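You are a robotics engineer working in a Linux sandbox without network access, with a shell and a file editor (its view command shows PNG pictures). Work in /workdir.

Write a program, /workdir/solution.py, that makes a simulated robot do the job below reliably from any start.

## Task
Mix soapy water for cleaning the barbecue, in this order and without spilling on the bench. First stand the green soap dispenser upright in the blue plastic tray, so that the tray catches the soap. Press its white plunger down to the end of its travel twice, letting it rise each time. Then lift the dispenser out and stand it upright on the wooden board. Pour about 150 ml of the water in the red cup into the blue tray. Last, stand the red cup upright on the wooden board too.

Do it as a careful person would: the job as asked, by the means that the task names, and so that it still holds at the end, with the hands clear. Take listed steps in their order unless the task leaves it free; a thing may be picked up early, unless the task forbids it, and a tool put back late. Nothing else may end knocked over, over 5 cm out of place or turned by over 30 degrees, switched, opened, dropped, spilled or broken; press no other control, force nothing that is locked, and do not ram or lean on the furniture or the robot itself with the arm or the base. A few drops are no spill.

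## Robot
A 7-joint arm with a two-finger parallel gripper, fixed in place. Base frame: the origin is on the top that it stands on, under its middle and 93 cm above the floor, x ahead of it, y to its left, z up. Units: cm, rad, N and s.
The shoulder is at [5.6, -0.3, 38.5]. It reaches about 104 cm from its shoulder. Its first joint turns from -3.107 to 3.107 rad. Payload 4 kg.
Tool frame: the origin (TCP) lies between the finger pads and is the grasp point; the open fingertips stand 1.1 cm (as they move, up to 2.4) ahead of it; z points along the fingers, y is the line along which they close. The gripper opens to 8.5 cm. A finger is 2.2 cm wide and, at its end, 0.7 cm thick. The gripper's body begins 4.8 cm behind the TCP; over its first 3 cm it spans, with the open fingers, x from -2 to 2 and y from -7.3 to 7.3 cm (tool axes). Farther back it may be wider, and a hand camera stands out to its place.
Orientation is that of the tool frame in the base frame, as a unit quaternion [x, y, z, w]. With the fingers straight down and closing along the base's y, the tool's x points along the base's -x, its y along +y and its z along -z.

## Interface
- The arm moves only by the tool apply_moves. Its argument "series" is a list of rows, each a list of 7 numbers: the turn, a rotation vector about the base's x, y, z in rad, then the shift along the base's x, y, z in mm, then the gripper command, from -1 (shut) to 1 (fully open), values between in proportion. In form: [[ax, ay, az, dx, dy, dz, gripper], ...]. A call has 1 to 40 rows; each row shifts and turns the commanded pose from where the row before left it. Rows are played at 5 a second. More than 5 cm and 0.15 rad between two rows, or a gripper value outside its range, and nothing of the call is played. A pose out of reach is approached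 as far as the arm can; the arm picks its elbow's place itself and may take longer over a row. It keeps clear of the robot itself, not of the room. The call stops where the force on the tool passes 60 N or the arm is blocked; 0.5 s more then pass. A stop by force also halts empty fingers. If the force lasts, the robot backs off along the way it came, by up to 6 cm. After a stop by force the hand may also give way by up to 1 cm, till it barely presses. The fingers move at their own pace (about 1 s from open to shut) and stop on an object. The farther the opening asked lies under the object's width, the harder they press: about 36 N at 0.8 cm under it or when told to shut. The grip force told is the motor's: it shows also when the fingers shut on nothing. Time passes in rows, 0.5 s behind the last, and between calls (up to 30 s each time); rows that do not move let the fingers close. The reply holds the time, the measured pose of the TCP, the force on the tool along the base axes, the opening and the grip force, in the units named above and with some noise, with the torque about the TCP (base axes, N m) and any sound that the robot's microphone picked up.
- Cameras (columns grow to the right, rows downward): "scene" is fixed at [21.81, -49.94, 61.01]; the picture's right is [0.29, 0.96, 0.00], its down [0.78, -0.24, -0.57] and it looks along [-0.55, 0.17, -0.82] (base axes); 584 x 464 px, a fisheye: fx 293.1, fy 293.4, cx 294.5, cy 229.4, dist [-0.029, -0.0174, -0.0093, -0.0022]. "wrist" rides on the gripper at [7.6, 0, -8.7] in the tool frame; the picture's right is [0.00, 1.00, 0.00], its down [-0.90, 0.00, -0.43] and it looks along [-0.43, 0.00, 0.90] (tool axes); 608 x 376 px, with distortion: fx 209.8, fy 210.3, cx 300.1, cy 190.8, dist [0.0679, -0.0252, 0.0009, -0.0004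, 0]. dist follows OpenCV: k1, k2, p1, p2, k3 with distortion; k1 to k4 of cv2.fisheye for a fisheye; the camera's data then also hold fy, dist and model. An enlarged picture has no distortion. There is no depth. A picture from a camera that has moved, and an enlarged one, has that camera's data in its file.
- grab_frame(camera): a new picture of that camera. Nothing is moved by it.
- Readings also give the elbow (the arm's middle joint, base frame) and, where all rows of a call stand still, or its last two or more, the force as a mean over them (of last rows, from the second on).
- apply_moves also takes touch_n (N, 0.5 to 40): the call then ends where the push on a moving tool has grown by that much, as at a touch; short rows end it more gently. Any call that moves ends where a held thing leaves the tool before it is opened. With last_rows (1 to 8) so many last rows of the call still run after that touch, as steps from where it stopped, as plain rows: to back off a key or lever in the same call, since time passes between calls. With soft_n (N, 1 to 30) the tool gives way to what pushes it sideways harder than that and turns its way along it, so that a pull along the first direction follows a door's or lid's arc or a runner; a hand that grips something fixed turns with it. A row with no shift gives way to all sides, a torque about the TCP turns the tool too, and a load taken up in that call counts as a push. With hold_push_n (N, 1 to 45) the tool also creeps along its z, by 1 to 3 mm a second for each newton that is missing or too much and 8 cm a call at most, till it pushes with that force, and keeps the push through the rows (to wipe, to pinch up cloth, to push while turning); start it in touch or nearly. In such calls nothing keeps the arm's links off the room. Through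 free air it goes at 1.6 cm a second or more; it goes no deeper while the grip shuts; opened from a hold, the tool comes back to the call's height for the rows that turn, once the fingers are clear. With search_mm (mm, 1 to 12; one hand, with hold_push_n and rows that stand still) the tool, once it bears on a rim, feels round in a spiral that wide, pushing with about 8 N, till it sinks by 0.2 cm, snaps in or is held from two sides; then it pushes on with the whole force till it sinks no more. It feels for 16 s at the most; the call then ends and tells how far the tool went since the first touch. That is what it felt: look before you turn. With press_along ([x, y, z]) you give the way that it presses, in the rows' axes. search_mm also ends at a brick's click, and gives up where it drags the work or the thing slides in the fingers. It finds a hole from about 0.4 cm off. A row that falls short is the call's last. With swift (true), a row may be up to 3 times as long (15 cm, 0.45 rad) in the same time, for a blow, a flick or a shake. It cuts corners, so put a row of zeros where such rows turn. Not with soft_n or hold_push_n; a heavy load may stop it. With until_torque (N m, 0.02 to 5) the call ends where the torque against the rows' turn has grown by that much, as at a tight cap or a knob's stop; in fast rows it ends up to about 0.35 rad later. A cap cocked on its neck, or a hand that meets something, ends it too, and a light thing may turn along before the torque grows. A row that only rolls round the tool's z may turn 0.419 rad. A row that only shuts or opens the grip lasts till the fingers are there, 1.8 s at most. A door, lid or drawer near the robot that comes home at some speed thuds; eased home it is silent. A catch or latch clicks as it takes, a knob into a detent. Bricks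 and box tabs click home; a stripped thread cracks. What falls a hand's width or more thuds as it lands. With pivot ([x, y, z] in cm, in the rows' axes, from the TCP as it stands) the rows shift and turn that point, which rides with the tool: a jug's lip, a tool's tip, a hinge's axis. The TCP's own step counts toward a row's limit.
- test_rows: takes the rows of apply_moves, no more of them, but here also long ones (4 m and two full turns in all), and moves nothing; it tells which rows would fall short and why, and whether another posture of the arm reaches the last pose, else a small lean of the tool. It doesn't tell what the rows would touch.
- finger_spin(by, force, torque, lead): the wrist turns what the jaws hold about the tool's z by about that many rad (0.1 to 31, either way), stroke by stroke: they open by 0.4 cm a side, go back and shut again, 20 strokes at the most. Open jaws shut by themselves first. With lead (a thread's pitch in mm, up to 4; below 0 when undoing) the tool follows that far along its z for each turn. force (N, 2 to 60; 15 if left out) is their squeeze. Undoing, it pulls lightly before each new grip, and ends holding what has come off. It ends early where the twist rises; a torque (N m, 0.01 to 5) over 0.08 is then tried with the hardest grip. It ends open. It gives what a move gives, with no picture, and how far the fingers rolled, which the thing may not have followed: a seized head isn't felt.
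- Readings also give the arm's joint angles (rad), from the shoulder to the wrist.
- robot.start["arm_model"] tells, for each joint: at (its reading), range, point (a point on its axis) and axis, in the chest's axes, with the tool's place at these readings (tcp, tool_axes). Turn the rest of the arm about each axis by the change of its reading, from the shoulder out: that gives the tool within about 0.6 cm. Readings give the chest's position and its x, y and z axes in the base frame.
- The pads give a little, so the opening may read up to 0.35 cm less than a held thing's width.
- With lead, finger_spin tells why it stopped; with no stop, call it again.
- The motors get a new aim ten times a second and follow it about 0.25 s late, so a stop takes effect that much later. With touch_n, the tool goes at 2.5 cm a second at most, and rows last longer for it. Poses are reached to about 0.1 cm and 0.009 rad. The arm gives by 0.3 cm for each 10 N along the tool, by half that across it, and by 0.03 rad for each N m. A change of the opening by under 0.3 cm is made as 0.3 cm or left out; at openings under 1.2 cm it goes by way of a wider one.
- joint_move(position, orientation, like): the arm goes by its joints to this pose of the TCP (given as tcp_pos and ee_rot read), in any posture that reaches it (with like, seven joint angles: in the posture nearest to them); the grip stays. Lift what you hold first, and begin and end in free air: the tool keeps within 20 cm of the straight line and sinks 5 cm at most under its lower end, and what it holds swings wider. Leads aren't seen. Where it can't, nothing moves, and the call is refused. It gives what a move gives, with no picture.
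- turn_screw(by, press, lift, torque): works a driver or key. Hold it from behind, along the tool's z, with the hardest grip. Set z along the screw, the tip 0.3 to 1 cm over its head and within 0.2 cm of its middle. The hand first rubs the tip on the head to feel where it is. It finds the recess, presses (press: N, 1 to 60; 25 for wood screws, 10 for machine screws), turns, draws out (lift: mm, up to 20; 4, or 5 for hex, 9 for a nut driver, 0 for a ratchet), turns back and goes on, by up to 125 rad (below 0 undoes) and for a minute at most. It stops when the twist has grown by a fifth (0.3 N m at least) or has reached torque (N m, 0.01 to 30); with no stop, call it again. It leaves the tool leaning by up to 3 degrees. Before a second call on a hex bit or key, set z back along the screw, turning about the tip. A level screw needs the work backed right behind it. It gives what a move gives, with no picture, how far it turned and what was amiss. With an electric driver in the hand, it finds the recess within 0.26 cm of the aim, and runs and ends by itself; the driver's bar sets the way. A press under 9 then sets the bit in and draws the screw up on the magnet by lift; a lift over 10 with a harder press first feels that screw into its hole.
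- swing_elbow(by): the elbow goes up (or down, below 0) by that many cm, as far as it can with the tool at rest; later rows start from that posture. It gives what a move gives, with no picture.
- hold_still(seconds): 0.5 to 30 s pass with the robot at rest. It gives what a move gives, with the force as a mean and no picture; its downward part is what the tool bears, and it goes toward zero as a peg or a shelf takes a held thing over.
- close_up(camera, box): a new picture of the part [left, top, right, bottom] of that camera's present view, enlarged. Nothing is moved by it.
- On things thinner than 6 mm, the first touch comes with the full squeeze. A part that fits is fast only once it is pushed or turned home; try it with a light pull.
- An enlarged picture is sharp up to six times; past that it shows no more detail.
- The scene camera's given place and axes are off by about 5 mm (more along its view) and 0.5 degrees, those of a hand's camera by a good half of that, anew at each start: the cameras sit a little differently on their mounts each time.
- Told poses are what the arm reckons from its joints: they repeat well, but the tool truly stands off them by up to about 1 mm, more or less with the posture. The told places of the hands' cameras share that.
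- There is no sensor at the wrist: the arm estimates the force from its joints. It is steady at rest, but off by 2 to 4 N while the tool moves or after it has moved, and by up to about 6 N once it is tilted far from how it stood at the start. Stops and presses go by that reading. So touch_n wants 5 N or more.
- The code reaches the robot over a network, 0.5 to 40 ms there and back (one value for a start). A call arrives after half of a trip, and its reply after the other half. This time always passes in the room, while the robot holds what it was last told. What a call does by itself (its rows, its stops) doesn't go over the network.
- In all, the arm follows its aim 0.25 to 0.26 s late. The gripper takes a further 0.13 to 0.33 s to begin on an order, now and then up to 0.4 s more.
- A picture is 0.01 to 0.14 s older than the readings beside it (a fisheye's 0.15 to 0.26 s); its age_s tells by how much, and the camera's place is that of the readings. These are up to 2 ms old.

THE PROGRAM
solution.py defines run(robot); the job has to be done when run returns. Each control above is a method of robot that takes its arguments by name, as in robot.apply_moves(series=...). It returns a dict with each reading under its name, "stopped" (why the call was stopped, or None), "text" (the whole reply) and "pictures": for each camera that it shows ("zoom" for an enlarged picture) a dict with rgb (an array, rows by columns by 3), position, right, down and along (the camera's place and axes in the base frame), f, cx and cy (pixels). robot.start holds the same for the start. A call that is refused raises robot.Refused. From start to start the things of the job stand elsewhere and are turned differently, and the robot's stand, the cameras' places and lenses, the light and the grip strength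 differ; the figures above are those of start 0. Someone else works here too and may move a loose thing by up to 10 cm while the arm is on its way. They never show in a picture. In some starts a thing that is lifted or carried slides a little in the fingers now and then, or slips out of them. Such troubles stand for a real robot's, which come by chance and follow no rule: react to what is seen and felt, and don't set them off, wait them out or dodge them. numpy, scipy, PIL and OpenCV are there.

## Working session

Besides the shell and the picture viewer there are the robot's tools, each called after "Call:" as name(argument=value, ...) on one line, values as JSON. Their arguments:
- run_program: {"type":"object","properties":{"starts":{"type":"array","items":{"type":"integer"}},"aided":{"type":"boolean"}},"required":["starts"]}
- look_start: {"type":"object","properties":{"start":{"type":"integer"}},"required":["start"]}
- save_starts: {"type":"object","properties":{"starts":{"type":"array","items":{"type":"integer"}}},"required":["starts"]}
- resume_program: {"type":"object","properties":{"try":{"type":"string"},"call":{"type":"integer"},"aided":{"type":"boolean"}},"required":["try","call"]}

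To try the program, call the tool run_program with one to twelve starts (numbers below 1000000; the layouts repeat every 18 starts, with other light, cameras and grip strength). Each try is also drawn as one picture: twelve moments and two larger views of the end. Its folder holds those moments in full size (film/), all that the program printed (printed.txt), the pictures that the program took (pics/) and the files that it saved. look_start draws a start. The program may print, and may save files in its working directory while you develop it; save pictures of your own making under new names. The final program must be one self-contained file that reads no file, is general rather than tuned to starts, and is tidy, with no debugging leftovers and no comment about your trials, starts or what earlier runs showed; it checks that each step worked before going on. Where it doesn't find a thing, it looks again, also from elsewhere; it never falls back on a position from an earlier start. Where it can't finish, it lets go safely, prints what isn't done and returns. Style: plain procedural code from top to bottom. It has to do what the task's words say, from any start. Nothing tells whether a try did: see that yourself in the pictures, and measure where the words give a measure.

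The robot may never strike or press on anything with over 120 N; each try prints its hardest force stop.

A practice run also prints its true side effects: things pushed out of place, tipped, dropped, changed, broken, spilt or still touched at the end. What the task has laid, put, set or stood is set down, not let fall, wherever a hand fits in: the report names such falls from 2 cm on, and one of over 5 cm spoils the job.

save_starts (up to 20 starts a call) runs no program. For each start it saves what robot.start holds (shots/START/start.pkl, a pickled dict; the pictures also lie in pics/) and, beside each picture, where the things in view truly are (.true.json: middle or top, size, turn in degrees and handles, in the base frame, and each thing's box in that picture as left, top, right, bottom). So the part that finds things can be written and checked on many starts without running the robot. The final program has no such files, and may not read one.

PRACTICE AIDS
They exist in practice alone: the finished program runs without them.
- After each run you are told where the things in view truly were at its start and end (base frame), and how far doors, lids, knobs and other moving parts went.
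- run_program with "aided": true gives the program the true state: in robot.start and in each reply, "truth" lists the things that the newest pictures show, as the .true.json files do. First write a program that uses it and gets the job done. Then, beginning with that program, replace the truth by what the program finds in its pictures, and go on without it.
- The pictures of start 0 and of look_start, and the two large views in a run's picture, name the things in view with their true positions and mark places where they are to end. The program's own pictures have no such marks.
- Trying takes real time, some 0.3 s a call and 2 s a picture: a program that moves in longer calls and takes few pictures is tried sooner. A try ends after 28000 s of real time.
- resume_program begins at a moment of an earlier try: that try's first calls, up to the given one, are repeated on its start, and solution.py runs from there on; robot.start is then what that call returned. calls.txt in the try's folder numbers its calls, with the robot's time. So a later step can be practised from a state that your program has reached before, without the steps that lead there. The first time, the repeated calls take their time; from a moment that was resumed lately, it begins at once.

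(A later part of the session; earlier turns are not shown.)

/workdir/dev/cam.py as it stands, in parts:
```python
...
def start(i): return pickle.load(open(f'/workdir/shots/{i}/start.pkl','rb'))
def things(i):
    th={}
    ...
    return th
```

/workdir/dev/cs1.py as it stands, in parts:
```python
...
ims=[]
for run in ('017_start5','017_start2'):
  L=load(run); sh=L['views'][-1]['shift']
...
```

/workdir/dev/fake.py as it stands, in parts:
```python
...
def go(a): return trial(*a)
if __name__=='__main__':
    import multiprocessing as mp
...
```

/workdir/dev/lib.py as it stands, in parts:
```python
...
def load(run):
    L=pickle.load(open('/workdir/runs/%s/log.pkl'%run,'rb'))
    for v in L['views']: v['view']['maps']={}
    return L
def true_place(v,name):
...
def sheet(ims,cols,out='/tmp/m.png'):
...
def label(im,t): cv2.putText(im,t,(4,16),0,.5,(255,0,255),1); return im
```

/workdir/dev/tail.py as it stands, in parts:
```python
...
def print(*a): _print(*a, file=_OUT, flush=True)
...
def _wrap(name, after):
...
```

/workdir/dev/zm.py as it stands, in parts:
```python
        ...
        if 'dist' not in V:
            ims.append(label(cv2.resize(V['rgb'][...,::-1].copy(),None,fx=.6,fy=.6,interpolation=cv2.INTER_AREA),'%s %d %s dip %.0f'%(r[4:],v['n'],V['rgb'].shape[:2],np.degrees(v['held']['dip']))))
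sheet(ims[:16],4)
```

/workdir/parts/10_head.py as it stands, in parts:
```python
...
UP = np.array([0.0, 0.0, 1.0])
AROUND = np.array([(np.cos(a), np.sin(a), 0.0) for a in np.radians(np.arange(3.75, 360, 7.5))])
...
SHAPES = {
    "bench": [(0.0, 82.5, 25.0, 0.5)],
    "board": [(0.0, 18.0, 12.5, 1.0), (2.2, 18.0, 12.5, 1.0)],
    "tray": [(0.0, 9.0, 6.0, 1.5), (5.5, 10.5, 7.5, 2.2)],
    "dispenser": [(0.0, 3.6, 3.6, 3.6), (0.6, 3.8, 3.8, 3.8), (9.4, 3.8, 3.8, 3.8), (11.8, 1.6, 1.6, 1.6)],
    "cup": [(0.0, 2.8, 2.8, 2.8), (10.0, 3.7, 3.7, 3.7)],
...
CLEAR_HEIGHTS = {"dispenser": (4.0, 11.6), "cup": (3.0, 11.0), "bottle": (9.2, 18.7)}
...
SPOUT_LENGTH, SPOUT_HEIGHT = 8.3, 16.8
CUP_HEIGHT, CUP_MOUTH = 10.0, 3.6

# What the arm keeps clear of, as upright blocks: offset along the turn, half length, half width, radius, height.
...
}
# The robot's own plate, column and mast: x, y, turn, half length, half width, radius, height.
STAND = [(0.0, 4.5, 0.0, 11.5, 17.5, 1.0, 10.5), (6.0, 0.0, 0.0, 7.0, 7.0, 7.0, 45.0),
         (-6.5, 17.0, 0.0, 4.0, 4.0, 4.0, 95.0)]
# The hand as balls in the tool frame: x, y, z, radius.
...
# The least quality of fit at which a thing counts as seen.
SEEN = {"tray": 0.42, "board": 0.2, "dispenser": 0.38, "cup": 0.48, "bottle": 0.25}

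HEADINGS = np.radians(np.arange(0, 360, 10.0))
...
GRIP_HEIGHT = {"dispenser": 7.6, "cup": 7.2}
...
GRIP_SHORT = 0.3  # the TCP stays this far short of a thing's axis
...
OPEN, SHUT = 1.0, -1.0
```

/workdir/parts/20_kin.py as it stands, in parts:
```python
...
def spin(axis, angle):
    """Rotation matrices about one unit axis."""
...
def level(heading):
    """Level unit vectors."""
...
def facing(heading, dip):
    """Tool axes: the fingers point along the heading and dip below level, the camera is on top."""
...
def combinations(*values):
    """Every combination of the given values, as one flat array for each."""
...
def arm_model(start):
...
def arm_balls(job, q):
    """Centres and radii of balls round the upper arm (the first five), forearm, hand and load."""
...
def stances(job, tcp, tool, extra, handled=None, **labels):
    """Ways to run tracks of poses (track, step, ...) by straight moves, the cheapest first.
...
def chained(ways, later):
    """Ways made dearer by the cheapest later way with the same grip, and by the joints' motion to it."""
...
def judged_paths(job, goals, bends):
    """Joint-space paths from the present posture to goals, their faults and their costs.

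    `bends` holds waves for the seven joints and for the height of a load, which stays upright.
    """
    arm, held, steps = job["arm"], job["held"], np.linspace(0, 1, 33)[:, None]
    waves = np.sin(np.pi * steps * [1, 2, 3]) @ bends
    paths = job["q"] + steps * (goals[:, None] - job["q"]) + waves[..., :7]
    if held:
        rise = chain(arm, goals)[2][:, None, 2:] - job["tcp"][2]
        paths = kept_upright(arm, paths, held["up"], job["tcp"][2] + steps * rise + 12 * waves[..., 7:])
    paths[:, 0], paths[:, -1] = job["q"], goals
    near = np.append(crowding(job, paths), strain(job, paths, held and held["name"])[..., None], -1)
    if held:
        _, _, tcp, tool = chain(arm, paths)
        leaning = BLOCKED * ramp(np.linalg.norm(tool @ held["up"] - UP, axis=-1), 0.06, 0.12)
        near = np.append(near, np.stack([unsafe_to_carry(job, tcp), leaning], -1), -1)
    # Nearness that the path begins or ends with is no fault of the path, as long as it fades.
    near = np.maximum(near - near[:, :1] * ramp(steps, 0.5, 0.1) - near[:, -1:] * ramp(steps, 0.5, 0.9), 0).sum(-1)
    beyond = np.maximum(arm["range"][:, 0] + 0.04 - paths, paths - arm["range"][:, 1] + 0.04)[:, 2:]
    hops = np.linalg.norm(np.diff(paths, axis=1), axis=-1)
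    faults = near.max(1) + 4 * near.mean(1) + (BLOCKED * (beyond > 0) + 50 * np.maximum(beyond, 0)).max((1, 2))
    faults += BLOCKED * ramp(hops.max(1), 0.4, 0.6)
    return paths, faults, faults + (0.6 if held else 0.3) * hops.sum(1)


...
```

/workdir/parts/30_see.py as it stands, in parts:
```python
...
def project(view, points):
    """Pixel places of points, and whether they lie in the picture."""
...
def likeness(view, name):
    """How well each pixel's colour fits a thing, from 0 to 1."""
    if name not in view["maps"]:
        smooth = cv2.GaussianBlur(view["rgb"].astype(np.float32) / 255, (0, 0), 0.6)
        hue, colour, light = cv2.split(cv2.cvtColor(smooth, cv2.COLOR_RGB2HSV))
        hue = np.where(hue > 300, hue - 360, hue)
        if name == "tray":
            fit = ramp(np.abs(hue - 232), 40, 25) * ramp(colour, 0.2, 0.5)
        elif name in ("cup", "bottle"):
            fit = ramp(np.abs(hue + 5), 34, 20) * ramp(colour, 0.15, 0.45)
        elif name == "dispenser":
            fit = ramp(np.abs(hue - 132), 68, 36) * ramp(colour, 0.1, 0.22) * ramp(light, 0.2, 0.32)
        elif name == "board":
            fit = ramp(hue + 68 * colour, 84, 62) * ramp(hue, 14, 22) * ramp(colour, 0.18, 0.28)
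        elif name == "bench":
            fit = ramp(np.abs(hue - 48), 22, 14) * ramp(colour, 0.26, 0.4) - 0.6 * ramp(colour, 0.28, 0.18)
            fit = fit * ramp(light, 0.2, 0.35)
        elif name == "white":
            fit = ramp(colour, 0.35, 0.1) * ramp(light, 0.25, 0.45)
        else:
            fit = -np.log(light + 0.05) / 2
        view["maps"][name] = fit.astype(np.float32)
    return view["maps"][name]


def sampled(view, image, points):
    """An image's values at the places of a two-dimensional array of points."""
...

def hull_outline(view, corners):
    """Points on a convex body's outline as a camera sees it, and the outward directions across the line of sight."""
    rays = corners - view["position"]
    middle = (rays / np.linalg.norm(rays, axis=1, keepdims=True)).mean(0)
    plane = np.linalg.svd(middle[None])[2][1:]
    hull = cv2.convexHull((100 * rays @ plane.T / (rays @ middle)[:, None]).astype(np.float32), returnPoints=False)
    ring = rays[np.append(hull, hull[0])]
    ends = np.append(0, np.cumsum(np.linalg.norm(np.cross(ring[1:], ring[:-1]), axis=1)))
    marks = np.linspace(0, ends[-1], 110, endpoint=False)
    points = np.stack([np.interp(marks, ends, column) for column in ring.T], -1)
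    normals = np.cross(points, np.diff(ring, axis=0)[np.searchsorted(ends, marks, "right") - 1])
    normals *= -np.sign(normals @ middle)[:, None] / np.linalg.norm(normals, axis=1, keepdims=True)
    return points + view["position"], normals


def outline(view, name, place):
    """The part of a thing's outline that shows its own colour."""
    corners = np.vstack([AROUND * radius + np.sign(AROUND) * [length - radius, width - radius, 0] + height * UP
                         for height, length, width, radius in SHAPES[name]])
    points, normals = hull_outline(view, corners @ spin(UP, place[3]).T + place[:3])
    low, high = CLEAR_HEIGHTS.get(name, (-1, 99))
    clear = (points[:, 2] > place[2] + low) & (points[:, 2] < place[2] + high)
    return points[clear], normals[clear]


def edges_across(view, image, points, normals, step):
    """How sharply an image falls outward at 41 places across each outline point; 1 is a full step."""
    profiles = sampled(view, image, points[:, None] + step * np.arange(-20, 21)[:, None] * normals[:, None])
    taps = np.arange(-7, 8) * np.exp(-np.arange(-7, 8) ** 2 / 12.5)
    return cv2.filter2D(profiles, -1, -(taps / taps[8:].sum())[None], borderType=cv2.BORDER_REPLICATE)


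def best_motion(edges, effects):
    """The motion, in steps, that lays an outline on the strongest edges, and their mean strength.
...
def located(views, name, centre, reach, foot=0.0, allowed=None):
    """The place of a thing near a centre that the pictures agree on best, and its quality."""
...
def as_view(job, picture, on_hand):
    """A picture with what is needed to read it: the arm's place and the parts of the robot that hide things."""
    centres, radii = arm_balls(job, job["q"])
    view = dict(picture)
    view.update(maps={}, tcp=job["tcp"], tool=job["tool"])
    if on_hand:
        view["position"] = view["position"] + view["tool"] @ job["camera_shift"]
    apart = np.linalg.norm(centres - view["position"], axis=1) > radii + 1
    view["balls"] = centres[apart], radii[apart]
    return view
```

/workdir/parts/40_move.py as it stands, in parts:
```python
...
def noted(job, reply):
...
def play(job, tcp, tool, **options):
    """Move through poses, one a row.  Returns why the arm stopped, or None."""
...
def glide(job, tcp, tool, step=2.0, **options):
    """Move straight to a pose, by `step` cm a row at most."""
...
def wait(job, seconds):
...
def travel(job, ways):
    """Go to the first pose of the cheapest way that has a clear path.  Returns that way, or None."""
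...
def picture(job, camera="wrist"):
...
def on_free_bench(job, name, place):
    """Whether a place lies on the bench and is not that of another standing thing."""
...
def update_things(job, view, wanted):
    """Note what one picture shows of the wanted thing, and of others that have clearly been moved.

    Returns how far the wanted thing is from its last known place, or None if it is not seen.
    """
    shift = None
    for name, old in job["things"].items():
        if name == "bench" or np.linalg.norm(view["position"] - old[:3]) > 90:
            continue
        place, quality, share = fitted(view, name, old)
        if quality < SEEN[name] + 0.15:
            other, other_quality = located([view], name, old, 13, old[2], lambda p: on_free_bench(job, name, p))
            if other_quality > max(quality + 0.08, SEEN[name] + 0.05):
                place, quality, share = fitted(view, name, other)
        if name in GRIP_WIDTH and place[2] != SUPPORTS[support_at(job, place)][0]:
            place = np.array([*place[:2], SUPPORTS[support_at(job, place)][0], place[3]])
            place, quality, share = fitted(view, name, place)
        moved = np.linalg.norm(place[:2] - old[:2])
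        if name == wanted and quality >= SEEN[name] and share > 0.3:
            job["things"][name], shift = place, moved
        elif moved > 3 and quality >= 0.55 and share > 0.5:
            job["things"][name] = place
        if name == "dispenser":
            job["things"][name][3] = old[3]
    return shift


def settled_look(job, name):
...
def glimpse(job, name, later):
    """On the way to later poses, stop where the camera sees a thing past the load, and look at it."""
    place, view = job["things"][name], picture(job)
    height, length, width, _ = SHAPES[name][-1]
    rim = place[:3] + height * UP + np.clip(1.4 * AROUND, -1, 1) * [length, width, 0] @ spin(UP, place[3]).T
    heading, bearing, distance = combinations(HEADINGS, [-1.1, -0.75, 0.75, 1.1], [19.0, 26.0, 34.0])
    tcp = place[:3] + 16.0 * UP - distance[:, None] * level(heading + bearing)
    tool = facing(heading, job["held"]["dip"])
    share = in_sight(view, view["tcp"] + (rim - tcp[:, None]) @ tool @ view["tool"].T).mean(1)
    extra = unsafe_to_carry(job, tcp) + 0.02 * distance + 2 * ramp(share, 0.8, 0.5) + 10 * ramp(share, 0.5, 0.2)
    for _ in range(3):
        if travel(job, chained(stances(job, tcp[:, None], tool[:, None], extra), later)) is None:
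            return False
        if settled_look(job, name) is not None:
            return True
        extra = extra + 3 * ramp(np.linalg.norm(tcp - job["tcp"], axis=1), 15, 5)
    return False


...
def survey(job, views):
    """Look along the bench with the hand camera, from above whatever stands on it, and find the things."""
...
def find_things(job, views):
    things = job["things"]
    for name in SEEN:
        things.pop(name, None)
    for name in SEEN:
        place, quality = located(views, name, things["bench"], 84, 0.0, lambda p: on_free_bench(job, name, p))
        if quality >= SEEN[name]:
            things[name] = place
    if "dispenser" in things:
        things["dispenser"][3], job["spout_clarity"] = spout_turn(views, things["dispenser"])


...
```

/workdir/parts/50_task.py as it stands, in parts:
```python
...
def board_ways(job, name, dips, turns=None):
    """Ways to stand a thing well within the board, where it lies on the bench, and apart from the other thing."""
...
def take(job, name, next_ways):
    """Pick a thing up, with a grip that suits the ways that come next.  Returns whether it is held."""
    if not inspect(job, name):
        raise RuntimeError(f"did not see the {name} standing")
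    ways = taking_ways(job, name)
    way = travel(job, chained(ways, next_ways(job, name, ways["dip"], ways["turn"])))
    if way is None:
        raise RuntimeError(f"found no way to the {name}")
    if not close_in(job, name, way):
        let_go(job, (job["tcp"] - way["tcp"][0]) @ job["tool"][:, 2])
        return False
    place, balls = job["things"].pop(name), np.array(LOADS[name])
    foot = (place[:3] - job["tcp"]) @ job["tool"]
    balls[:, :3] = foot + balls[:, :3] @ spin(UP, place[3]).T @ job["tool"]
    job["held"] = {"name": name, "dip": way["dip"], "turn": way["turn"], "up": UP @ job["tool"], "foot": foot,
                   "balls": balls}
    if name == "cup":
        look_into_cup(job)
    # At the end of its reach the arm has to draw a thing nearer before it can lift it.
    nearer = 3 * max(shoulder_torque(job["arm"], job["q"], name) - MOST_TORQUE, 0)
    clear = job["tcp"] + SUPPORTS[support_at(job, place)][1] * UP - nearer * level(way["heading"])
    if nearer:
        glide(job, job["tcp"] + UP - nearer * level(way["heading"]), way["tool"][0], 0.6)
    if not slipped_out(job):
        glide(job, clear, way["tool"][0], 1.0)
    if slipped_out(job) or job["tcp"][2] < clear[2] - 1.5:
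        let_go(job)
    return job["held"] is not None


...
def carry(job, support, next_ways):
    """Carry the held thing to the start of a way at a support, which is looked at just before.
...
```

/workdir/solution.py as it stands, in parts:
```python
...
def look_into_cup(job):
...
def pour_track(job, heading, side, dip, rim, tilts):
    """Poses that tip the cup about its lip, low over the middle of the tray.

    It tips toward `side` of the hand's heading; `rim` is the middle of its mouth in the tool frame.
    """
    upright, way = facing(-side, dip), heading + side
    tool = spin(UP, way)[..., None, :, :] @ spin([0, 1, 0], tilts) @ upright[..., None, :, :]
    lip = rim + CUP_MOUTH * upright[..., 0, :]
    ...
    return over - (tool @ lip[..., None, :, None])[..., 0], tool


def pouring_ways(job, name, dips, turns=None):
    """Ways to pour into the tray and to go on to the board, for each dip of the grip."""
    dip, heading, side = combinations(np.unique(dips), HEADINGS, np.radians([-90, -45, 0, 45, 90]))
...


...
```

View /tmp/m.png

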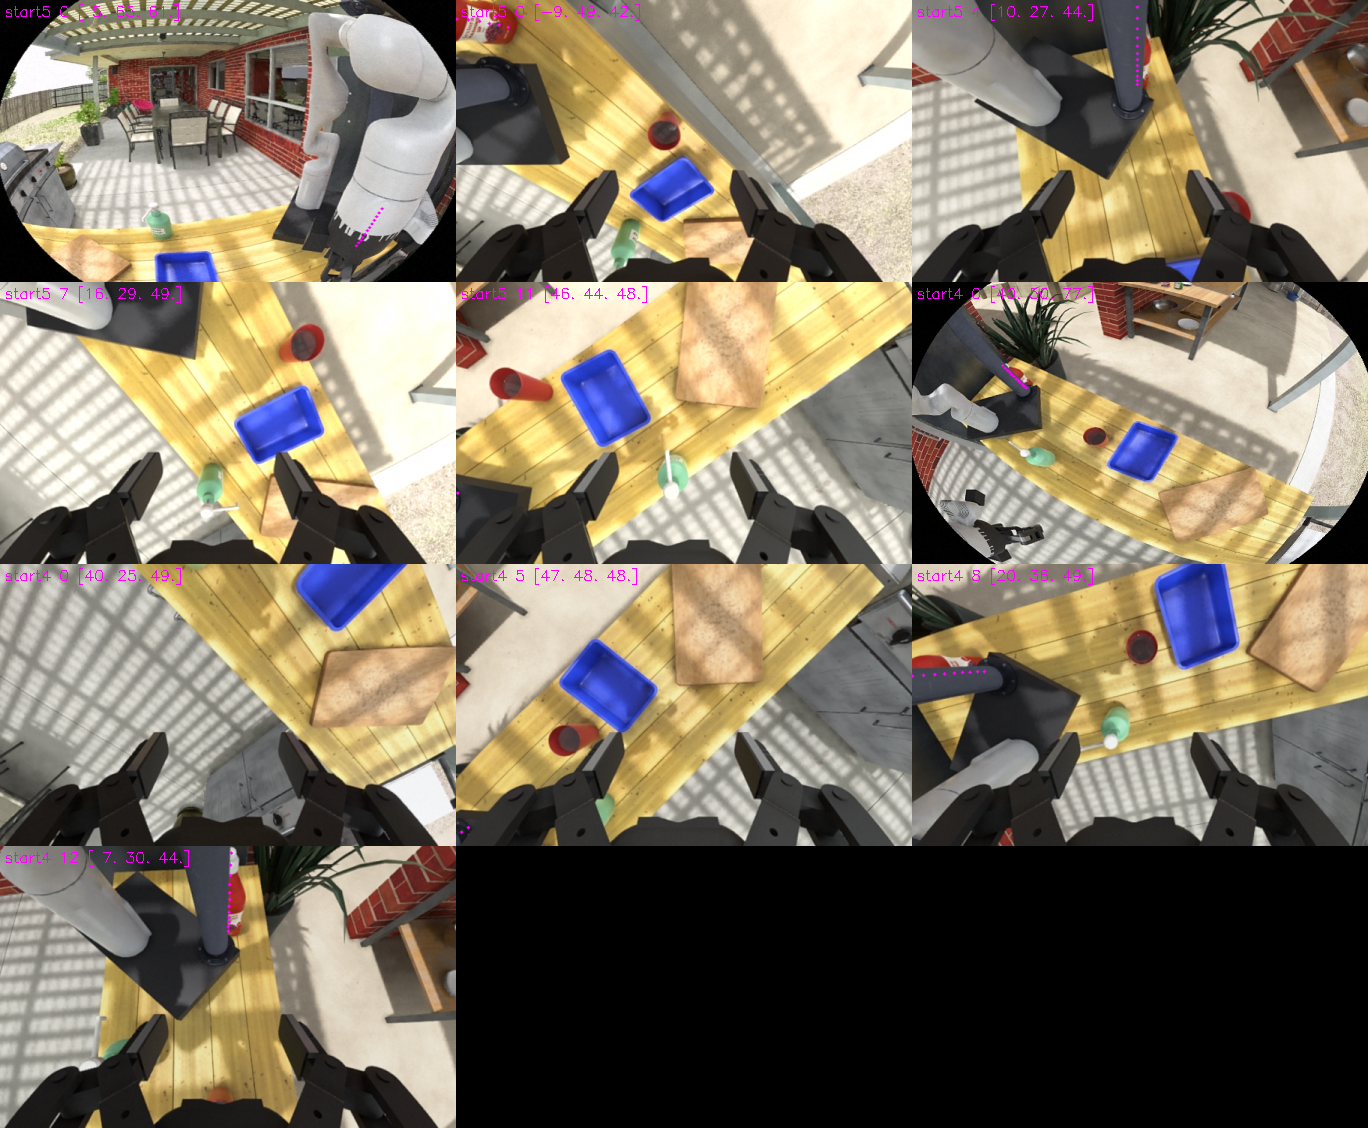

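```bash
cd /workdir && python - <<'E'
p='parts/10_head.py'; s=open(p).read()
s=s.replace('''# The robot's own plate, column and mast: x, y, turn, half length, half width, radius, height.''','''# The robot's own plate, column and mast, and the blind spot behind the mast:
# x, y, turn, half length, half width, radius, height.''')
s=s.replace('''(-6.5, 17.0, 0.0, 4.0, 4.0, 4.0, 95.0)]''','''(-6.5, 17.0, 0.0, 4.0, 4.0, 4.0, 95.0), (-17.0, 12.0, 0.0, 7.0, 9.0, 6.0, 23.5)]''')
s=s.replace('"bottle": 0.25}','"bottle": 0.3}')
open(p,'w').write(s)
p='parts/30_see.py'; s=open(p).read()
old=s[s.index("def outline"):s.index("def edges_across")]
new='''def corners(name, place):
    """Points round the slices of a thing."""
    slices = [AROUND * radius + np.sign(AROUND) * [length - radius, width - radius, 0] + height * UP
              for height, length, width, radius in SHAPES[name]]
    return np.vstack(slices) @ spin(UP, place[3]).T + place[:3]


def outline(view, name, place):
    """The part of a thing's outline that shows its own colour."""
    points, normals = hull_outline(view, corners(name, place))
    low, high = CLEAR_HEIGHTS.get(name, (-1, 99))
    clear = (points[:, 2] > place[2] + low) & (points[:, 2] < place[2] + high)
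    return points[clear], normals[clear]


def blank_cup(view, place):
    """Keep the cup from being taken for the washing-up bottle, which is as red."""
    points, normals = hull_outline(view, corners("cup", place))
    u, v, inside = project(view, points + 0.7 * normals)
    if inside.sum() > 2:
        ring = cv2.convexHull(np.column_stack([u, v])[inside].astype(np.int32))
        cv2.fillConvexPoly(likeness(view, "bottle"), ring, 0.0)


'''
s=s.replace(old,new)
s=s.replace("def hull_outline(view, corners):","def hull_outline(view, body):").replace('rays = corners - view["position"]','rays = body - view["position"]')
s=s.replace('''    centres, radii = arm_balls(job, job["q"])
    view = dict(picture)''','''    centres, radii = arm_balls(job, job["q"])
    posts = np.array([(x, y, z, radius - 1) for x, y, _, _, _, radius, top in STAND[1:3] for z in np.arange(9, top, 3)])
    centres, radii = np.vstack([centres, posts[:, :3]]), np.append(radii, posts[:, 3])
    view = dict(picture)''')
open(p,'w').write(s)
p='parts/40_move.py'; s=open(p).read()
s=s.replace('''    for name, old in job["things"].items():
        if name == "bench" or np.linalg.norm(view["position"] - old[:3]) > 90:
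            continue
''','''    for name in SEEN:
        old = job["things"].get(name)
        if old is None or np.linalg.norm(view["position"] - old[:3]) > 90:
            continue
''')
s=s.replace('''            job["things"][name][3] = old[3]
''','''            job["things"][name][3] = old[3]
        if name == "cup":
            blank_cup(view, job["things"][name])
''')
s=s.replace('''            things[name] = place
    if "dispenser" in things:''','''            things[name] = place
            for view in views if name == "cup" else []:
                blank_cup(view, place)
    if "dispenser" in things:''')
s=s.replace('''    height, length, width, _ = SHAPES[name][-1]
    rim = place[:3] + height * UP + np.clip(1.4 * AROUND, -1, 1) * [length, width, 0] @ spin(UP, place[3]).T
''','''    height, length, width, _ = SHAPES[name][-1]
    rim = place[:3] + height * UP + np.clip(1.4 * AROUND, -1, 1) * [length, width, 0] @ spin(UP, place[3]).T
''')
open(p,'w').write(s)
E
cd dev; cat > bt6.py <<'E'
from lib import *
B=pickle.load(open('BENCH.pkl','rb'))
for run in sorted(glob.glob('/workdir/runs/018*/log.pkl')):
    r=run.split('/')[-2]; L=load(r); i=int(r.split('start')[1])
    vs=[v for v in L['views'] if not np.any(v['shift'])]
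    tb=[true_place(v,'bottle') for v in L['views']]; tb=[t for t in tb if t is not None]
    b=B[i%18]; job={'things':{'bench':np.array([b[0],b[1],0,b[2]])},'arm':arm_model(L),'held':None,'camera_shift':np.zeros(3)}; views=[]
    for v in vs:
        job.update(q=v['q'],tcp=v['view']['tcp'],tool=v['view']['tool']); views.append(as_view(job,v['view'],False))
    find_things(job,views); p=job['things'].get('bottle')
    print(r,p,tb[:1],' '.join('%s %.2f'%(n[:4],located(views,n,job['things']['bench'],84,0.0,lambda p:on_free_bench(job,n,p))[1]) for n in SEEN))
E
OMP_NUM_THREADS=1 python bt6.py
```

```text
018_start10 [-5.9  34.4   0.    1.38] [array([-5.  , 34.  ,  0.  ,  1.57])] tray 0.59 boar 0.48 disp 0.73 cup 0.89 bott 0.73
018_start11 [19.2  25.32  0.    0.77] [array([18.7 , 25.7 ,  0.  ,  0.79])] tray 0.63 boar 0.31 disp 0.68 cup 0.85 bott 0.62
018_start12 None [] tray 0.64 boar 0.44 disp 0.74 cup 0.61 bott 0.00
018_start13 [135.4  -10.21   0.     1.16] [] tray 0.63 boar 0.50 disp 0.79 cup 0.83 bott 0.35
018_start14 [24.23 64.9   0.    0.11] [array([25. , 65.2,  0. ,  0. ])] tray 0.69 boar 0.44 disp 0.61 cup 0.80 bott 0.74
018_start3 [ 4.64 32.32  0.    1.48] [array([ 5.  , 32.3 ,  0.  ,  1.57])] tray 0.62 boar 0.34 disp 0.64 cup 0.78 bott 0.79
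018_start4 [-18.4   11.25   0.     1.12] [array([-16.5 ,  11.8 ,   0.  ,   2.36])] tray 0.61 boar 0.40 disp 0.71 cup 0.76 bott 0.53
018_start5 None [array([-16.1 ,  12.2 ,   0.  ,   2.36])] tray 0.64 boar 0.36 disp 0.75 cup 0.88 bott 0.00
018_start6 [24.69 16.74  0.    0.04] [array([25. , 17.1,  0. ,  0. ])] tray 0.67 boar 0.47 disp 0.76 cup 0.73 bott 0.88
018_start7 [28.56 65.09  0.    0.02] [array([28.5, 65. ,  0. ,  0. ])] tray 0.59 boar 0.42 disp 0.69 cup 0.86 bott 0.74
018_start8 [-16.62  25.21   0.     1.35] [array([-14.7 ,  25.  ,   0.  ,   1.57])] tray 0.60 boar 0.43 disp 0.71 cup 0.78 bott 0.61
018_start9 [25.   67.46  0.    0.  ] [array([25. , 66.9,  0. ,  0. ])] tray 0.63 boar 0.34 disp 0.70 cup 0.87 bott 0.83
```

```bash
cd /workdir/dev && cat > lv1.py <<'E'
from lib import *
def grey(view):
    s=cv2.GaussianBlur(view['rgb'].astype(np.float32),(0,0),1.0)
    return np.minimum(s[...,1],s[...,2])/(s[...,0]+1)*0+ (s[...,1]+s[...,2])/2/(s[...,0]+1)
def rimfit(V,foot,R=3.65):
    for step in (0.15,0.06,0.02):
        P,N=hull_outline(V,np.vstack([foot+R*AROUND+9.9*UP,foot+2.8*AROUND]))
        ok=(P[:,2]>foot[2]+9.5)&project(V,P+0.3*N)[2]
        m,sc=best_motion(edges_across(V,likeness(V,'cup'),P[ok],N[ok],step),N[ok]); foot=foot+step*m
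        if step==0.06: q=sc
    return foot,q,P[ok]
def visible(V,foot,P):
    c=V['position']; t=(foot[2]+10-c[2])/(P[...,2]-c[2]); X=c+t[...,None]*(P-c)
    return np.linalg.norm(X[...,:2]-foot[:2],axis=-1)<3.25
ims=[]
if __name__=='__main__':
  for run in sorted(glob.glob('/workdir/runs/%s/log.pkl'%sys.argv[1])):
    r=run.split('/')[-2]; L=load(r)
    for v in L['views']:
        V=v['view']
        if 'dist' in V or r=='017_start5': continue
        foot0=V['tcp']+V['tool']@v['held']['foot']; foot,q,RP=rimfit(V,foot0)
        G=grey(V); best=[]
        hs=np.arange(0.6,9,0.05)
        for dr in np.arange(-.3,.31,.03):
            rr=2.7+0.8*(hs-.4)/9.6+dr
            P=foot+hs[:,None,None]*UP+rr[:,None,None]*AROUND
            ok=visible(V,foot,P)
            e=(sampled(V,G,P-0.1*AROUND)-sampled(V,G,P+0.1*AROUND))
            s=(e*ok).sum(1)/(ok.sum(1)+3); k=s.argmax(); best.append((s[k],hs[k],rr[k],dr,P[k][ok[k]]))
        b=max(best,key=lambda a:a[0]); b0=best[10]
        t=true_place(v,'cup'); h=np.arctan2(V['tool'][1,2],V['tool'][0,2])
        print(r,v['n'],'dip %.0f'%np.degrees(v['held']['dip']),'rim q%.2f'%q,'moved',(foot-foot0)@spin(UP,h),'vs true',(foot-t[:3])@spin(UP,h),'free s%.2f h%.2f r%.2f dr%.2f'%b[:4],'fixed s%.2f h%.2f'%b0[:2])
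        im=V['rgb'][...,::-1].copy()
        for P,c in((RP,(0,255,0)),(b[4],(255,255,0))):
            u,w,_=project(V,P)
            for a,bb in zip(u,w): cv2.circle(im,(int(a+.5),int(bb+.5)),1,c,-1)
        ims.append(label(im[40:350,130:480].copy(),'%s %d'%(r[4:],v['n'])))
  sheet(ims[:12],4)
E
OMP_NUM_THREADS=1 python lv1.py '01[67]*'
```

```text
016_start19 197 dip 38 rim q0.95 moved [0.03 0.02 0.1 ] vs true [-0.13  0.06  0.1 ] free s0.46 h7.35 r3.25 dr-0.03 fixed s0.45 h7.25
016_start19 212 dip 38 rim q0.96 moved [ 0.32 -0.06  0.21] vs true [ 0.1  -0.06  0.23] free s0.41 h7.05 r3.31 dr0.06 fixed s0.39 h7.20
016_start19 219 dip 38 rim q0.95 moved [ 0.36 -0.04  0.16] vs true [ 0.09 -0.02  0.13] free s0.27 h2.05 r3.14 dr0.30 fixed s0.15 h2.75
016_start36 200 dip 16 rim q0.95 moved [-0.28 -0.05  0.21] vs true [-0.01 -0.04  0.21] free s0.42 h7.35 r3.16 dr-0.12 fixed s0.40 h7.20
016_start36 230 dip 16 rim q0.95 moved [-0.18 -0.05  0.24] vs true [ 0.  -0.   0.3] free s0.38 h7.35 r3.16 dr-0.12 fixed s0.35 h7.20
016_start36 237 dip 16 rim q0.96 moved [-0.22 -0.04  0.27] vs true [ 0.   -0.01  0.29] free s0.36 h3.90 r2.84 dr-0.15 fixed s0.36 h3.70
017_start0 173 dip 16 rim q0.96 moved [-0.3   0.07  0.28] vs true [-0.04  0.02  0.28] free s0.41 h7.40 r3.19 dr-0.09 fixed s0.39 h7.30
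017_start0 190 dip 16 rim q0.95 moved [-0.45  0.08  0.28] vs true [-0.24  0.01  0.26] free s0.36 h7.35 r3.22 dr-0.06 fixed s0.35 h7.25
017_start0 197 dip 16 rim q0.95 moved [-0.45  0.09  0.34] vs true [-0.26  0.03  0.36] free s0.32 h4.05 r2.85 dr-0.15 fixed s0.31 h3.85
017_start1 159 dip 23 rim q0.93 moved [-0.03 -0.24  0.05] vs true [-0.25 -0.13  0.05] free s0.36 h7.35 r3.19 dr-0.09 fixed s0.34 h7.25
017_start1 175 dip 23 rim q0.94 moved [ 0.12 -0.27  0.02] vs true [-0.21 -0.16  0.03] free s0.24 h7.30 r3.22 dr-0.06 fixed s0.24 h7.25
017_start1 182 dip 23 rim q0.92 moved [ 0.06 -0.21  0.04] vs true [-0.17 -0.15  0.03] free s0.28 h4.10 r2.86 dr-0.15 fixed s0.27 h3.80
017_start2 136 dip 38 rim q0.96 moved [ 0.04 -0.21  0.11] vs true [-0.04 -0.17  0.11] free s0.50 h7.30 r3.25 dr-0.03 fixed s0.50 h7.25
017_start2 154 dip 38 rim q0.97 moved [ 0.17 -0.1   0.11] vs true [ 0.04 -0.03  0.15] free s0.35 h7.25 r3.30 dr0.03 fixed s0.35 h7.30
017_start2 161 dip 38 rim q0.97 moved [ 0.19 -0.1   0.14] vs true [ 0.08 -0.06  0.17] free s0.28 h3.45 r3.01 dr0.06 fixed s0.27 h3.65
017_start3 158 dip 16 rim q0.66 moved [-0.23 -0.08  0.27] vs true [-0.24  0.01  0.27] free s0.37 h7.25 r3.24 dr-0.03 fixed s0.36 h7.20
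017_start3 175 dip 16 rim q0.94 moved [-0.29 -0.14  0.2 ] vs true [-0.33 -0.1   0.18] free s0.31 h6.85 r3.42 dr0.18 fixed s0.30 h7.05
017_start3 182 dip 16 rim q0.98 moved [-0.3  -0.11  0.21] vs true [-0.34 -0.02  0.21] free s0.30 h3.70 r2.92 dr-0.06 fixed s0.29 h3.60
```

View /tmp/m.png

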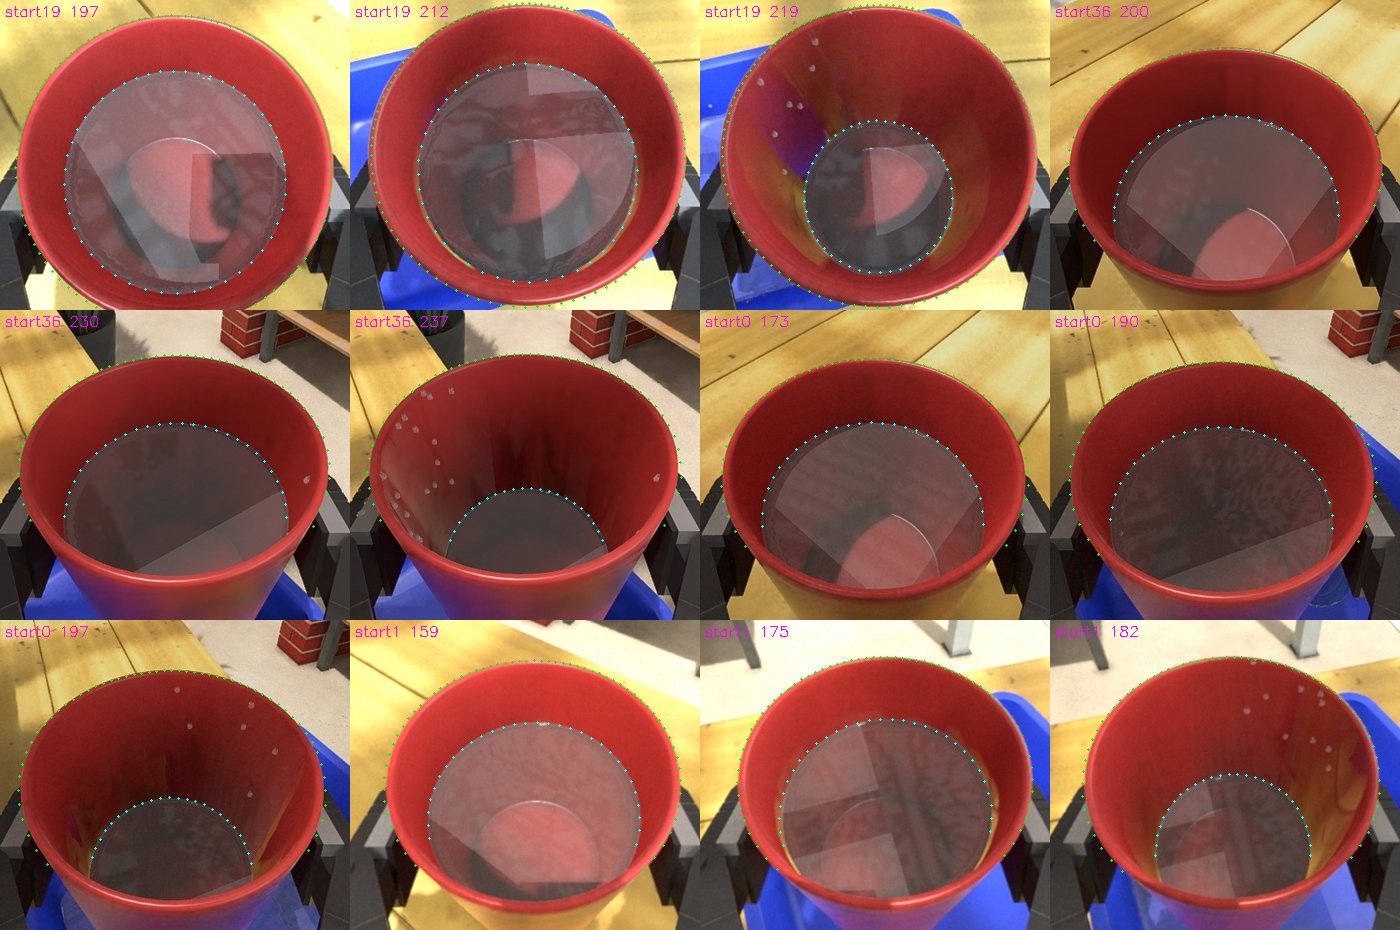

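```bash
cd /workdir && python - <<'E'
p='parts/10_head.py'; s=open(p).read()
s=s.replace("CUP_HEIGHT, CUP_MOUTH = 10.0, 3.6\n","CUP_HEIGHT, CUP_MOUTH = 10.0, 3.5\nCUP_INSIDE = ([0.4, CUP_HEIGHT], [2.65, CUP_MOUTH])  # heights and radii\n")
open(p,'w').write(s)
p='parts/30_see.py'; s=open(p).read()
s=s.replace('''        elif name == "white":''','''        elif name == "water":
            fit = (smooth[..., 1] + smooth[..., 2]) / (2 * smooth[..., 0] + 0.01)
        elif name == "white":''')
open(p,'w').write(s)
E
cat > parts/60_pour.py <<'E'


# ---------------------------------------------------------------- pouring

def water_kept(lip, tilt):
    """The ml in the cup under a level plane that meets its wall at a height, for tilts of the cup."""
    z = np.linspace(*CUP_INSIDE[0], 400)
    radius = np.interp(z, *CUP_INSIDE)
    chord = (np.interp(lip, *CUP_INSIDE) - (lip - z) / np.tan(np.maximum(tilt, 1e-6))[..., None]) / radius
    angle = 2 * np.arccos(np.clip(chord, -1, 1))
    return (radius ** 2 * (angle - np.sin(angle)) / 2).mean(-1) * (z[-1] - z[0])


def seen_rim(view, foot, axes):
    """The foot of the held cup by where a picture shows its rim, and the fit's quality."""
    for step in (0.25, 0.1, 0.03):
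        points, normals = hull_outline(view, foot + corners("cup", np.zeros(4)) @ axes.T)
        rim = ((points - foot) @ axes[:, 2] > CUP_HEIGHT - 0.5) & project(view, points + 0.3 * normals)[2]
        motion, quality = best_motion(edges_across(view, likeness(view, "cup"), points[rim], normals[rim], step),
                                      normals[rim])
        foot = foot + step * motion
    return foot, quality


def seen_level(view, foot, axes):
    """The height at which the grey water meets the cup's red wall, and how clear that edge is."""
    heights, lean = combinations(np.arange(0.6, 9.5, 0.04), np.linspace(-0.06, 0.06, 7))
    forward = view["tool"][:, 2] @ axes * [1, 1, 0]
    middle = heights[:, None] * UP + ((CUP_HEIGHT - heights) * lean)[:, None] * forward / np.linalg.norm(forward)
    edge = middle[:, None] + np.interp(heights, *CUP_INSIDE)[:, None, None] * AROUND
    eye = (view["position"] - foot) @ axes
    at_mouth = eye + (edge - eye) * (CUP_HEIGHT - eye[2]) / (edge[..., 2:] - eye[2])
    seen = np.linalg.norm(at_mouth[..., :2], axis=-1) < CUP_MOUTH - 0.25
    inner, outer = (sampled(view, likeness(view, "water"), foot + (edge + s * AROUND) @ axes.T) for s in (-0.08, 0.08))
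    score = ((inner - outer) * seen).sum(1) / (seen.sum(1) + 3) - 8 * lean ** 2
    return heights[score.argmax()], score.max()


def water_in_cup(job):
    """The ml of water that the hand camera sees in the upright cup; notes how the cup sits in the fingers."""
    held = job["held"]
    for _ in range(3):
        wait(job, 1.5)
        foot, axes, view = job["tcp"] + job["tool"] @ held["foot"], job["tool"] @ held["axes"], picture(job)
        u, v, _ = project(view, foot + 9 * axes[:, 2])
        box = np.clip([u - 130, v - 110, u + 130, v + 110], 0, 2 * view["rgb"].shape[1::-1]).astype(int).tolist()
        view = as_view(job, job["robot"].close_up(camera="wrist", box=box)["pictures"]["zoom"], True)
        foot, quality = seen_rim(view, foot, axes)
        height, clarity = seen_level(view, foot, axes)
        if quality > 0.4 and clarity > 0.08:
            held["foot"] = (foot - job["tcp"]) @ job["tool"]
            return float(water_kept(height, 0.0))
    return None


def pour_track(job, heading, side, dip, rim, tilts):
    """Poses that tip the cup about its lip, low over the middle of the tray.

    It tips toward `side` of the hand's heading; `rim` is the middle of its mouth in the tool frame.
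    """
    upright, way = facing(-side, dip), heading + side
    tool = spin(UP, way)[..., None, :, :] @ spin([0, 1, 0], tilts) @ upright[..., None, :, :]
    lip = rim + CUP_MOUTH * upright[..., 0, :]
    over = job["things"]["tray"][:3] - 1.5 * level(way)[..., None, :] + np.outer(8 + CUP_HEIGHT * np.cos(tilts), UP)
    return over - (tool @ lip[..., None, :, None])[..., 0], tool


def pouring_ways(job, name, dips, turns=None):
    """Ways to pour into the tray and to go on to the board, for each dip of the grip."""
    dip, heading, side = combinations(np.unique(dips), HEADINGS, np.radians([-90, -45, 0, 45, 90]))
    rim = np.array([GRIP_SHORT, 0, CUP_HEIGHT - GRIP_HEIGHT[name]]) @ facing(0.0, dip)
    tcp, tool = pour_track(job, heading, side, dip, rim, np.linspace(0, 1.4, 8))
    crosswise = np.abs(np.sin(heading + side - job["things"]["tray"][3]))
    ways = stances(job, tcp, tool, 0.4 * crosswise, name, dip=dip, heading=heading, side=side)
    return chained(ways, board_ways(job, name, dips))


def tip(job, way, tilt):
    """Tip the cup over the tray, let the water run till it stops, and right the cup again."""
    held = job["held"]
    rim = held["foot"] + CUP_HEIGHT * held["axes"][:, 2]
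    tcp, tool = pour_track(job, way["heading"], way["side"], held["dip"], rim, np.linspace(0, tilt, 36))
    if not glide(job, tcp[0], tool[0]) and not play(job, tcp[1:], tool[1:]):
        wait(job, 3.0)
    back = np.linalg.norm(tool - job["tool"], axis=(1, 2)).argmin()
    play(job, tcp[:back + 1:2][::-1], tool[:back + 1:2][::-1])
E
sed -i 's/held\["up"\]/held["axes"][:, 2]/g' parts/20_kin.py
python - <<'E'
p='/workdir/parts/50_task.py'; s=open(p).read()
s=s.replace('"up": UP @ job["tool"]','"axes": job["tool"].T')
s=s.replace('''    if name == "cup":
        look_into_cup(job)
''','')
open(p,'w').write(s)
E
cat > dev/cal_pour.py <<'E'
_wrap('seen_level', lambda r, t, *a: print('   level %.2f clarity %.2f' % r))
_wrap('seen_rim', lambda r, t, v, foot, axes: print('   rim', r[0] - foot, 'q%.2f' % r[1]))
def _run(robot):
    job = {"robot": robot, "arm": arm_model(robot.start), "things": {}, "held": None, "grip": OPEN,
           "camera_shift": np.zeros(3), "dice": np.random.default_rng(0)}
    noted(job, robot.start)
    pictures = robot.start["pictures"]
    survey(job, [as_view(job, pictures["scene"], False), as_view(job, pictures["wrist"], True)])
    while not take(job, 'cup', pouring_ways): pass
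    way = carry(job, 'tray', pouring_ways)
    v0 = water_in_cup(job)
    # pour on the board instead of the tray, so that the report tells the amount
    tray = job['things']['tray']; job['things']['tray'] = job['things']['board'] + [0, 0, 1, 0]; job['things']['board'] = tray
    way = travel(job, pouring_ways(job, 'cup', job['held']['dip']))
    v1 = water_in_cup(job)
    k = int(abs(robot.start['tcp_pos'][0]) * 100) % 5
    tilt = np.radians(TILTS[k])
    tip(job, way, tilt); v2 = water_in_cup(job)
    _print('dip %.0f side %.0f v0' % (np.degrees(way['dip']), np.degrees(way['side'])), v0, v1, 'tilt', TILTS[k], 'model keeps %.1f' % water_kept(10.0, tilt), 'seen', v2)
TILTS = [100, 60, 70, 75, 80]
E
./build.sh dev/tail.py dev/cal_pour.py; cd dev; python -c "
from lib import *
print(water_kept(7.3,0.0), water_kept(10.0,np.radians([0,30,40,50,55,60,65,70,75,80,85,90])), water_kept(3.7,0.0))"
```

```text
1252 solution.py
189.5824315883778 [286.08 214.56 185.31 148.85 126.15  99.34  72.11  47.28  25.95   9.22   0.     0.  ] 81.41264805478333
```

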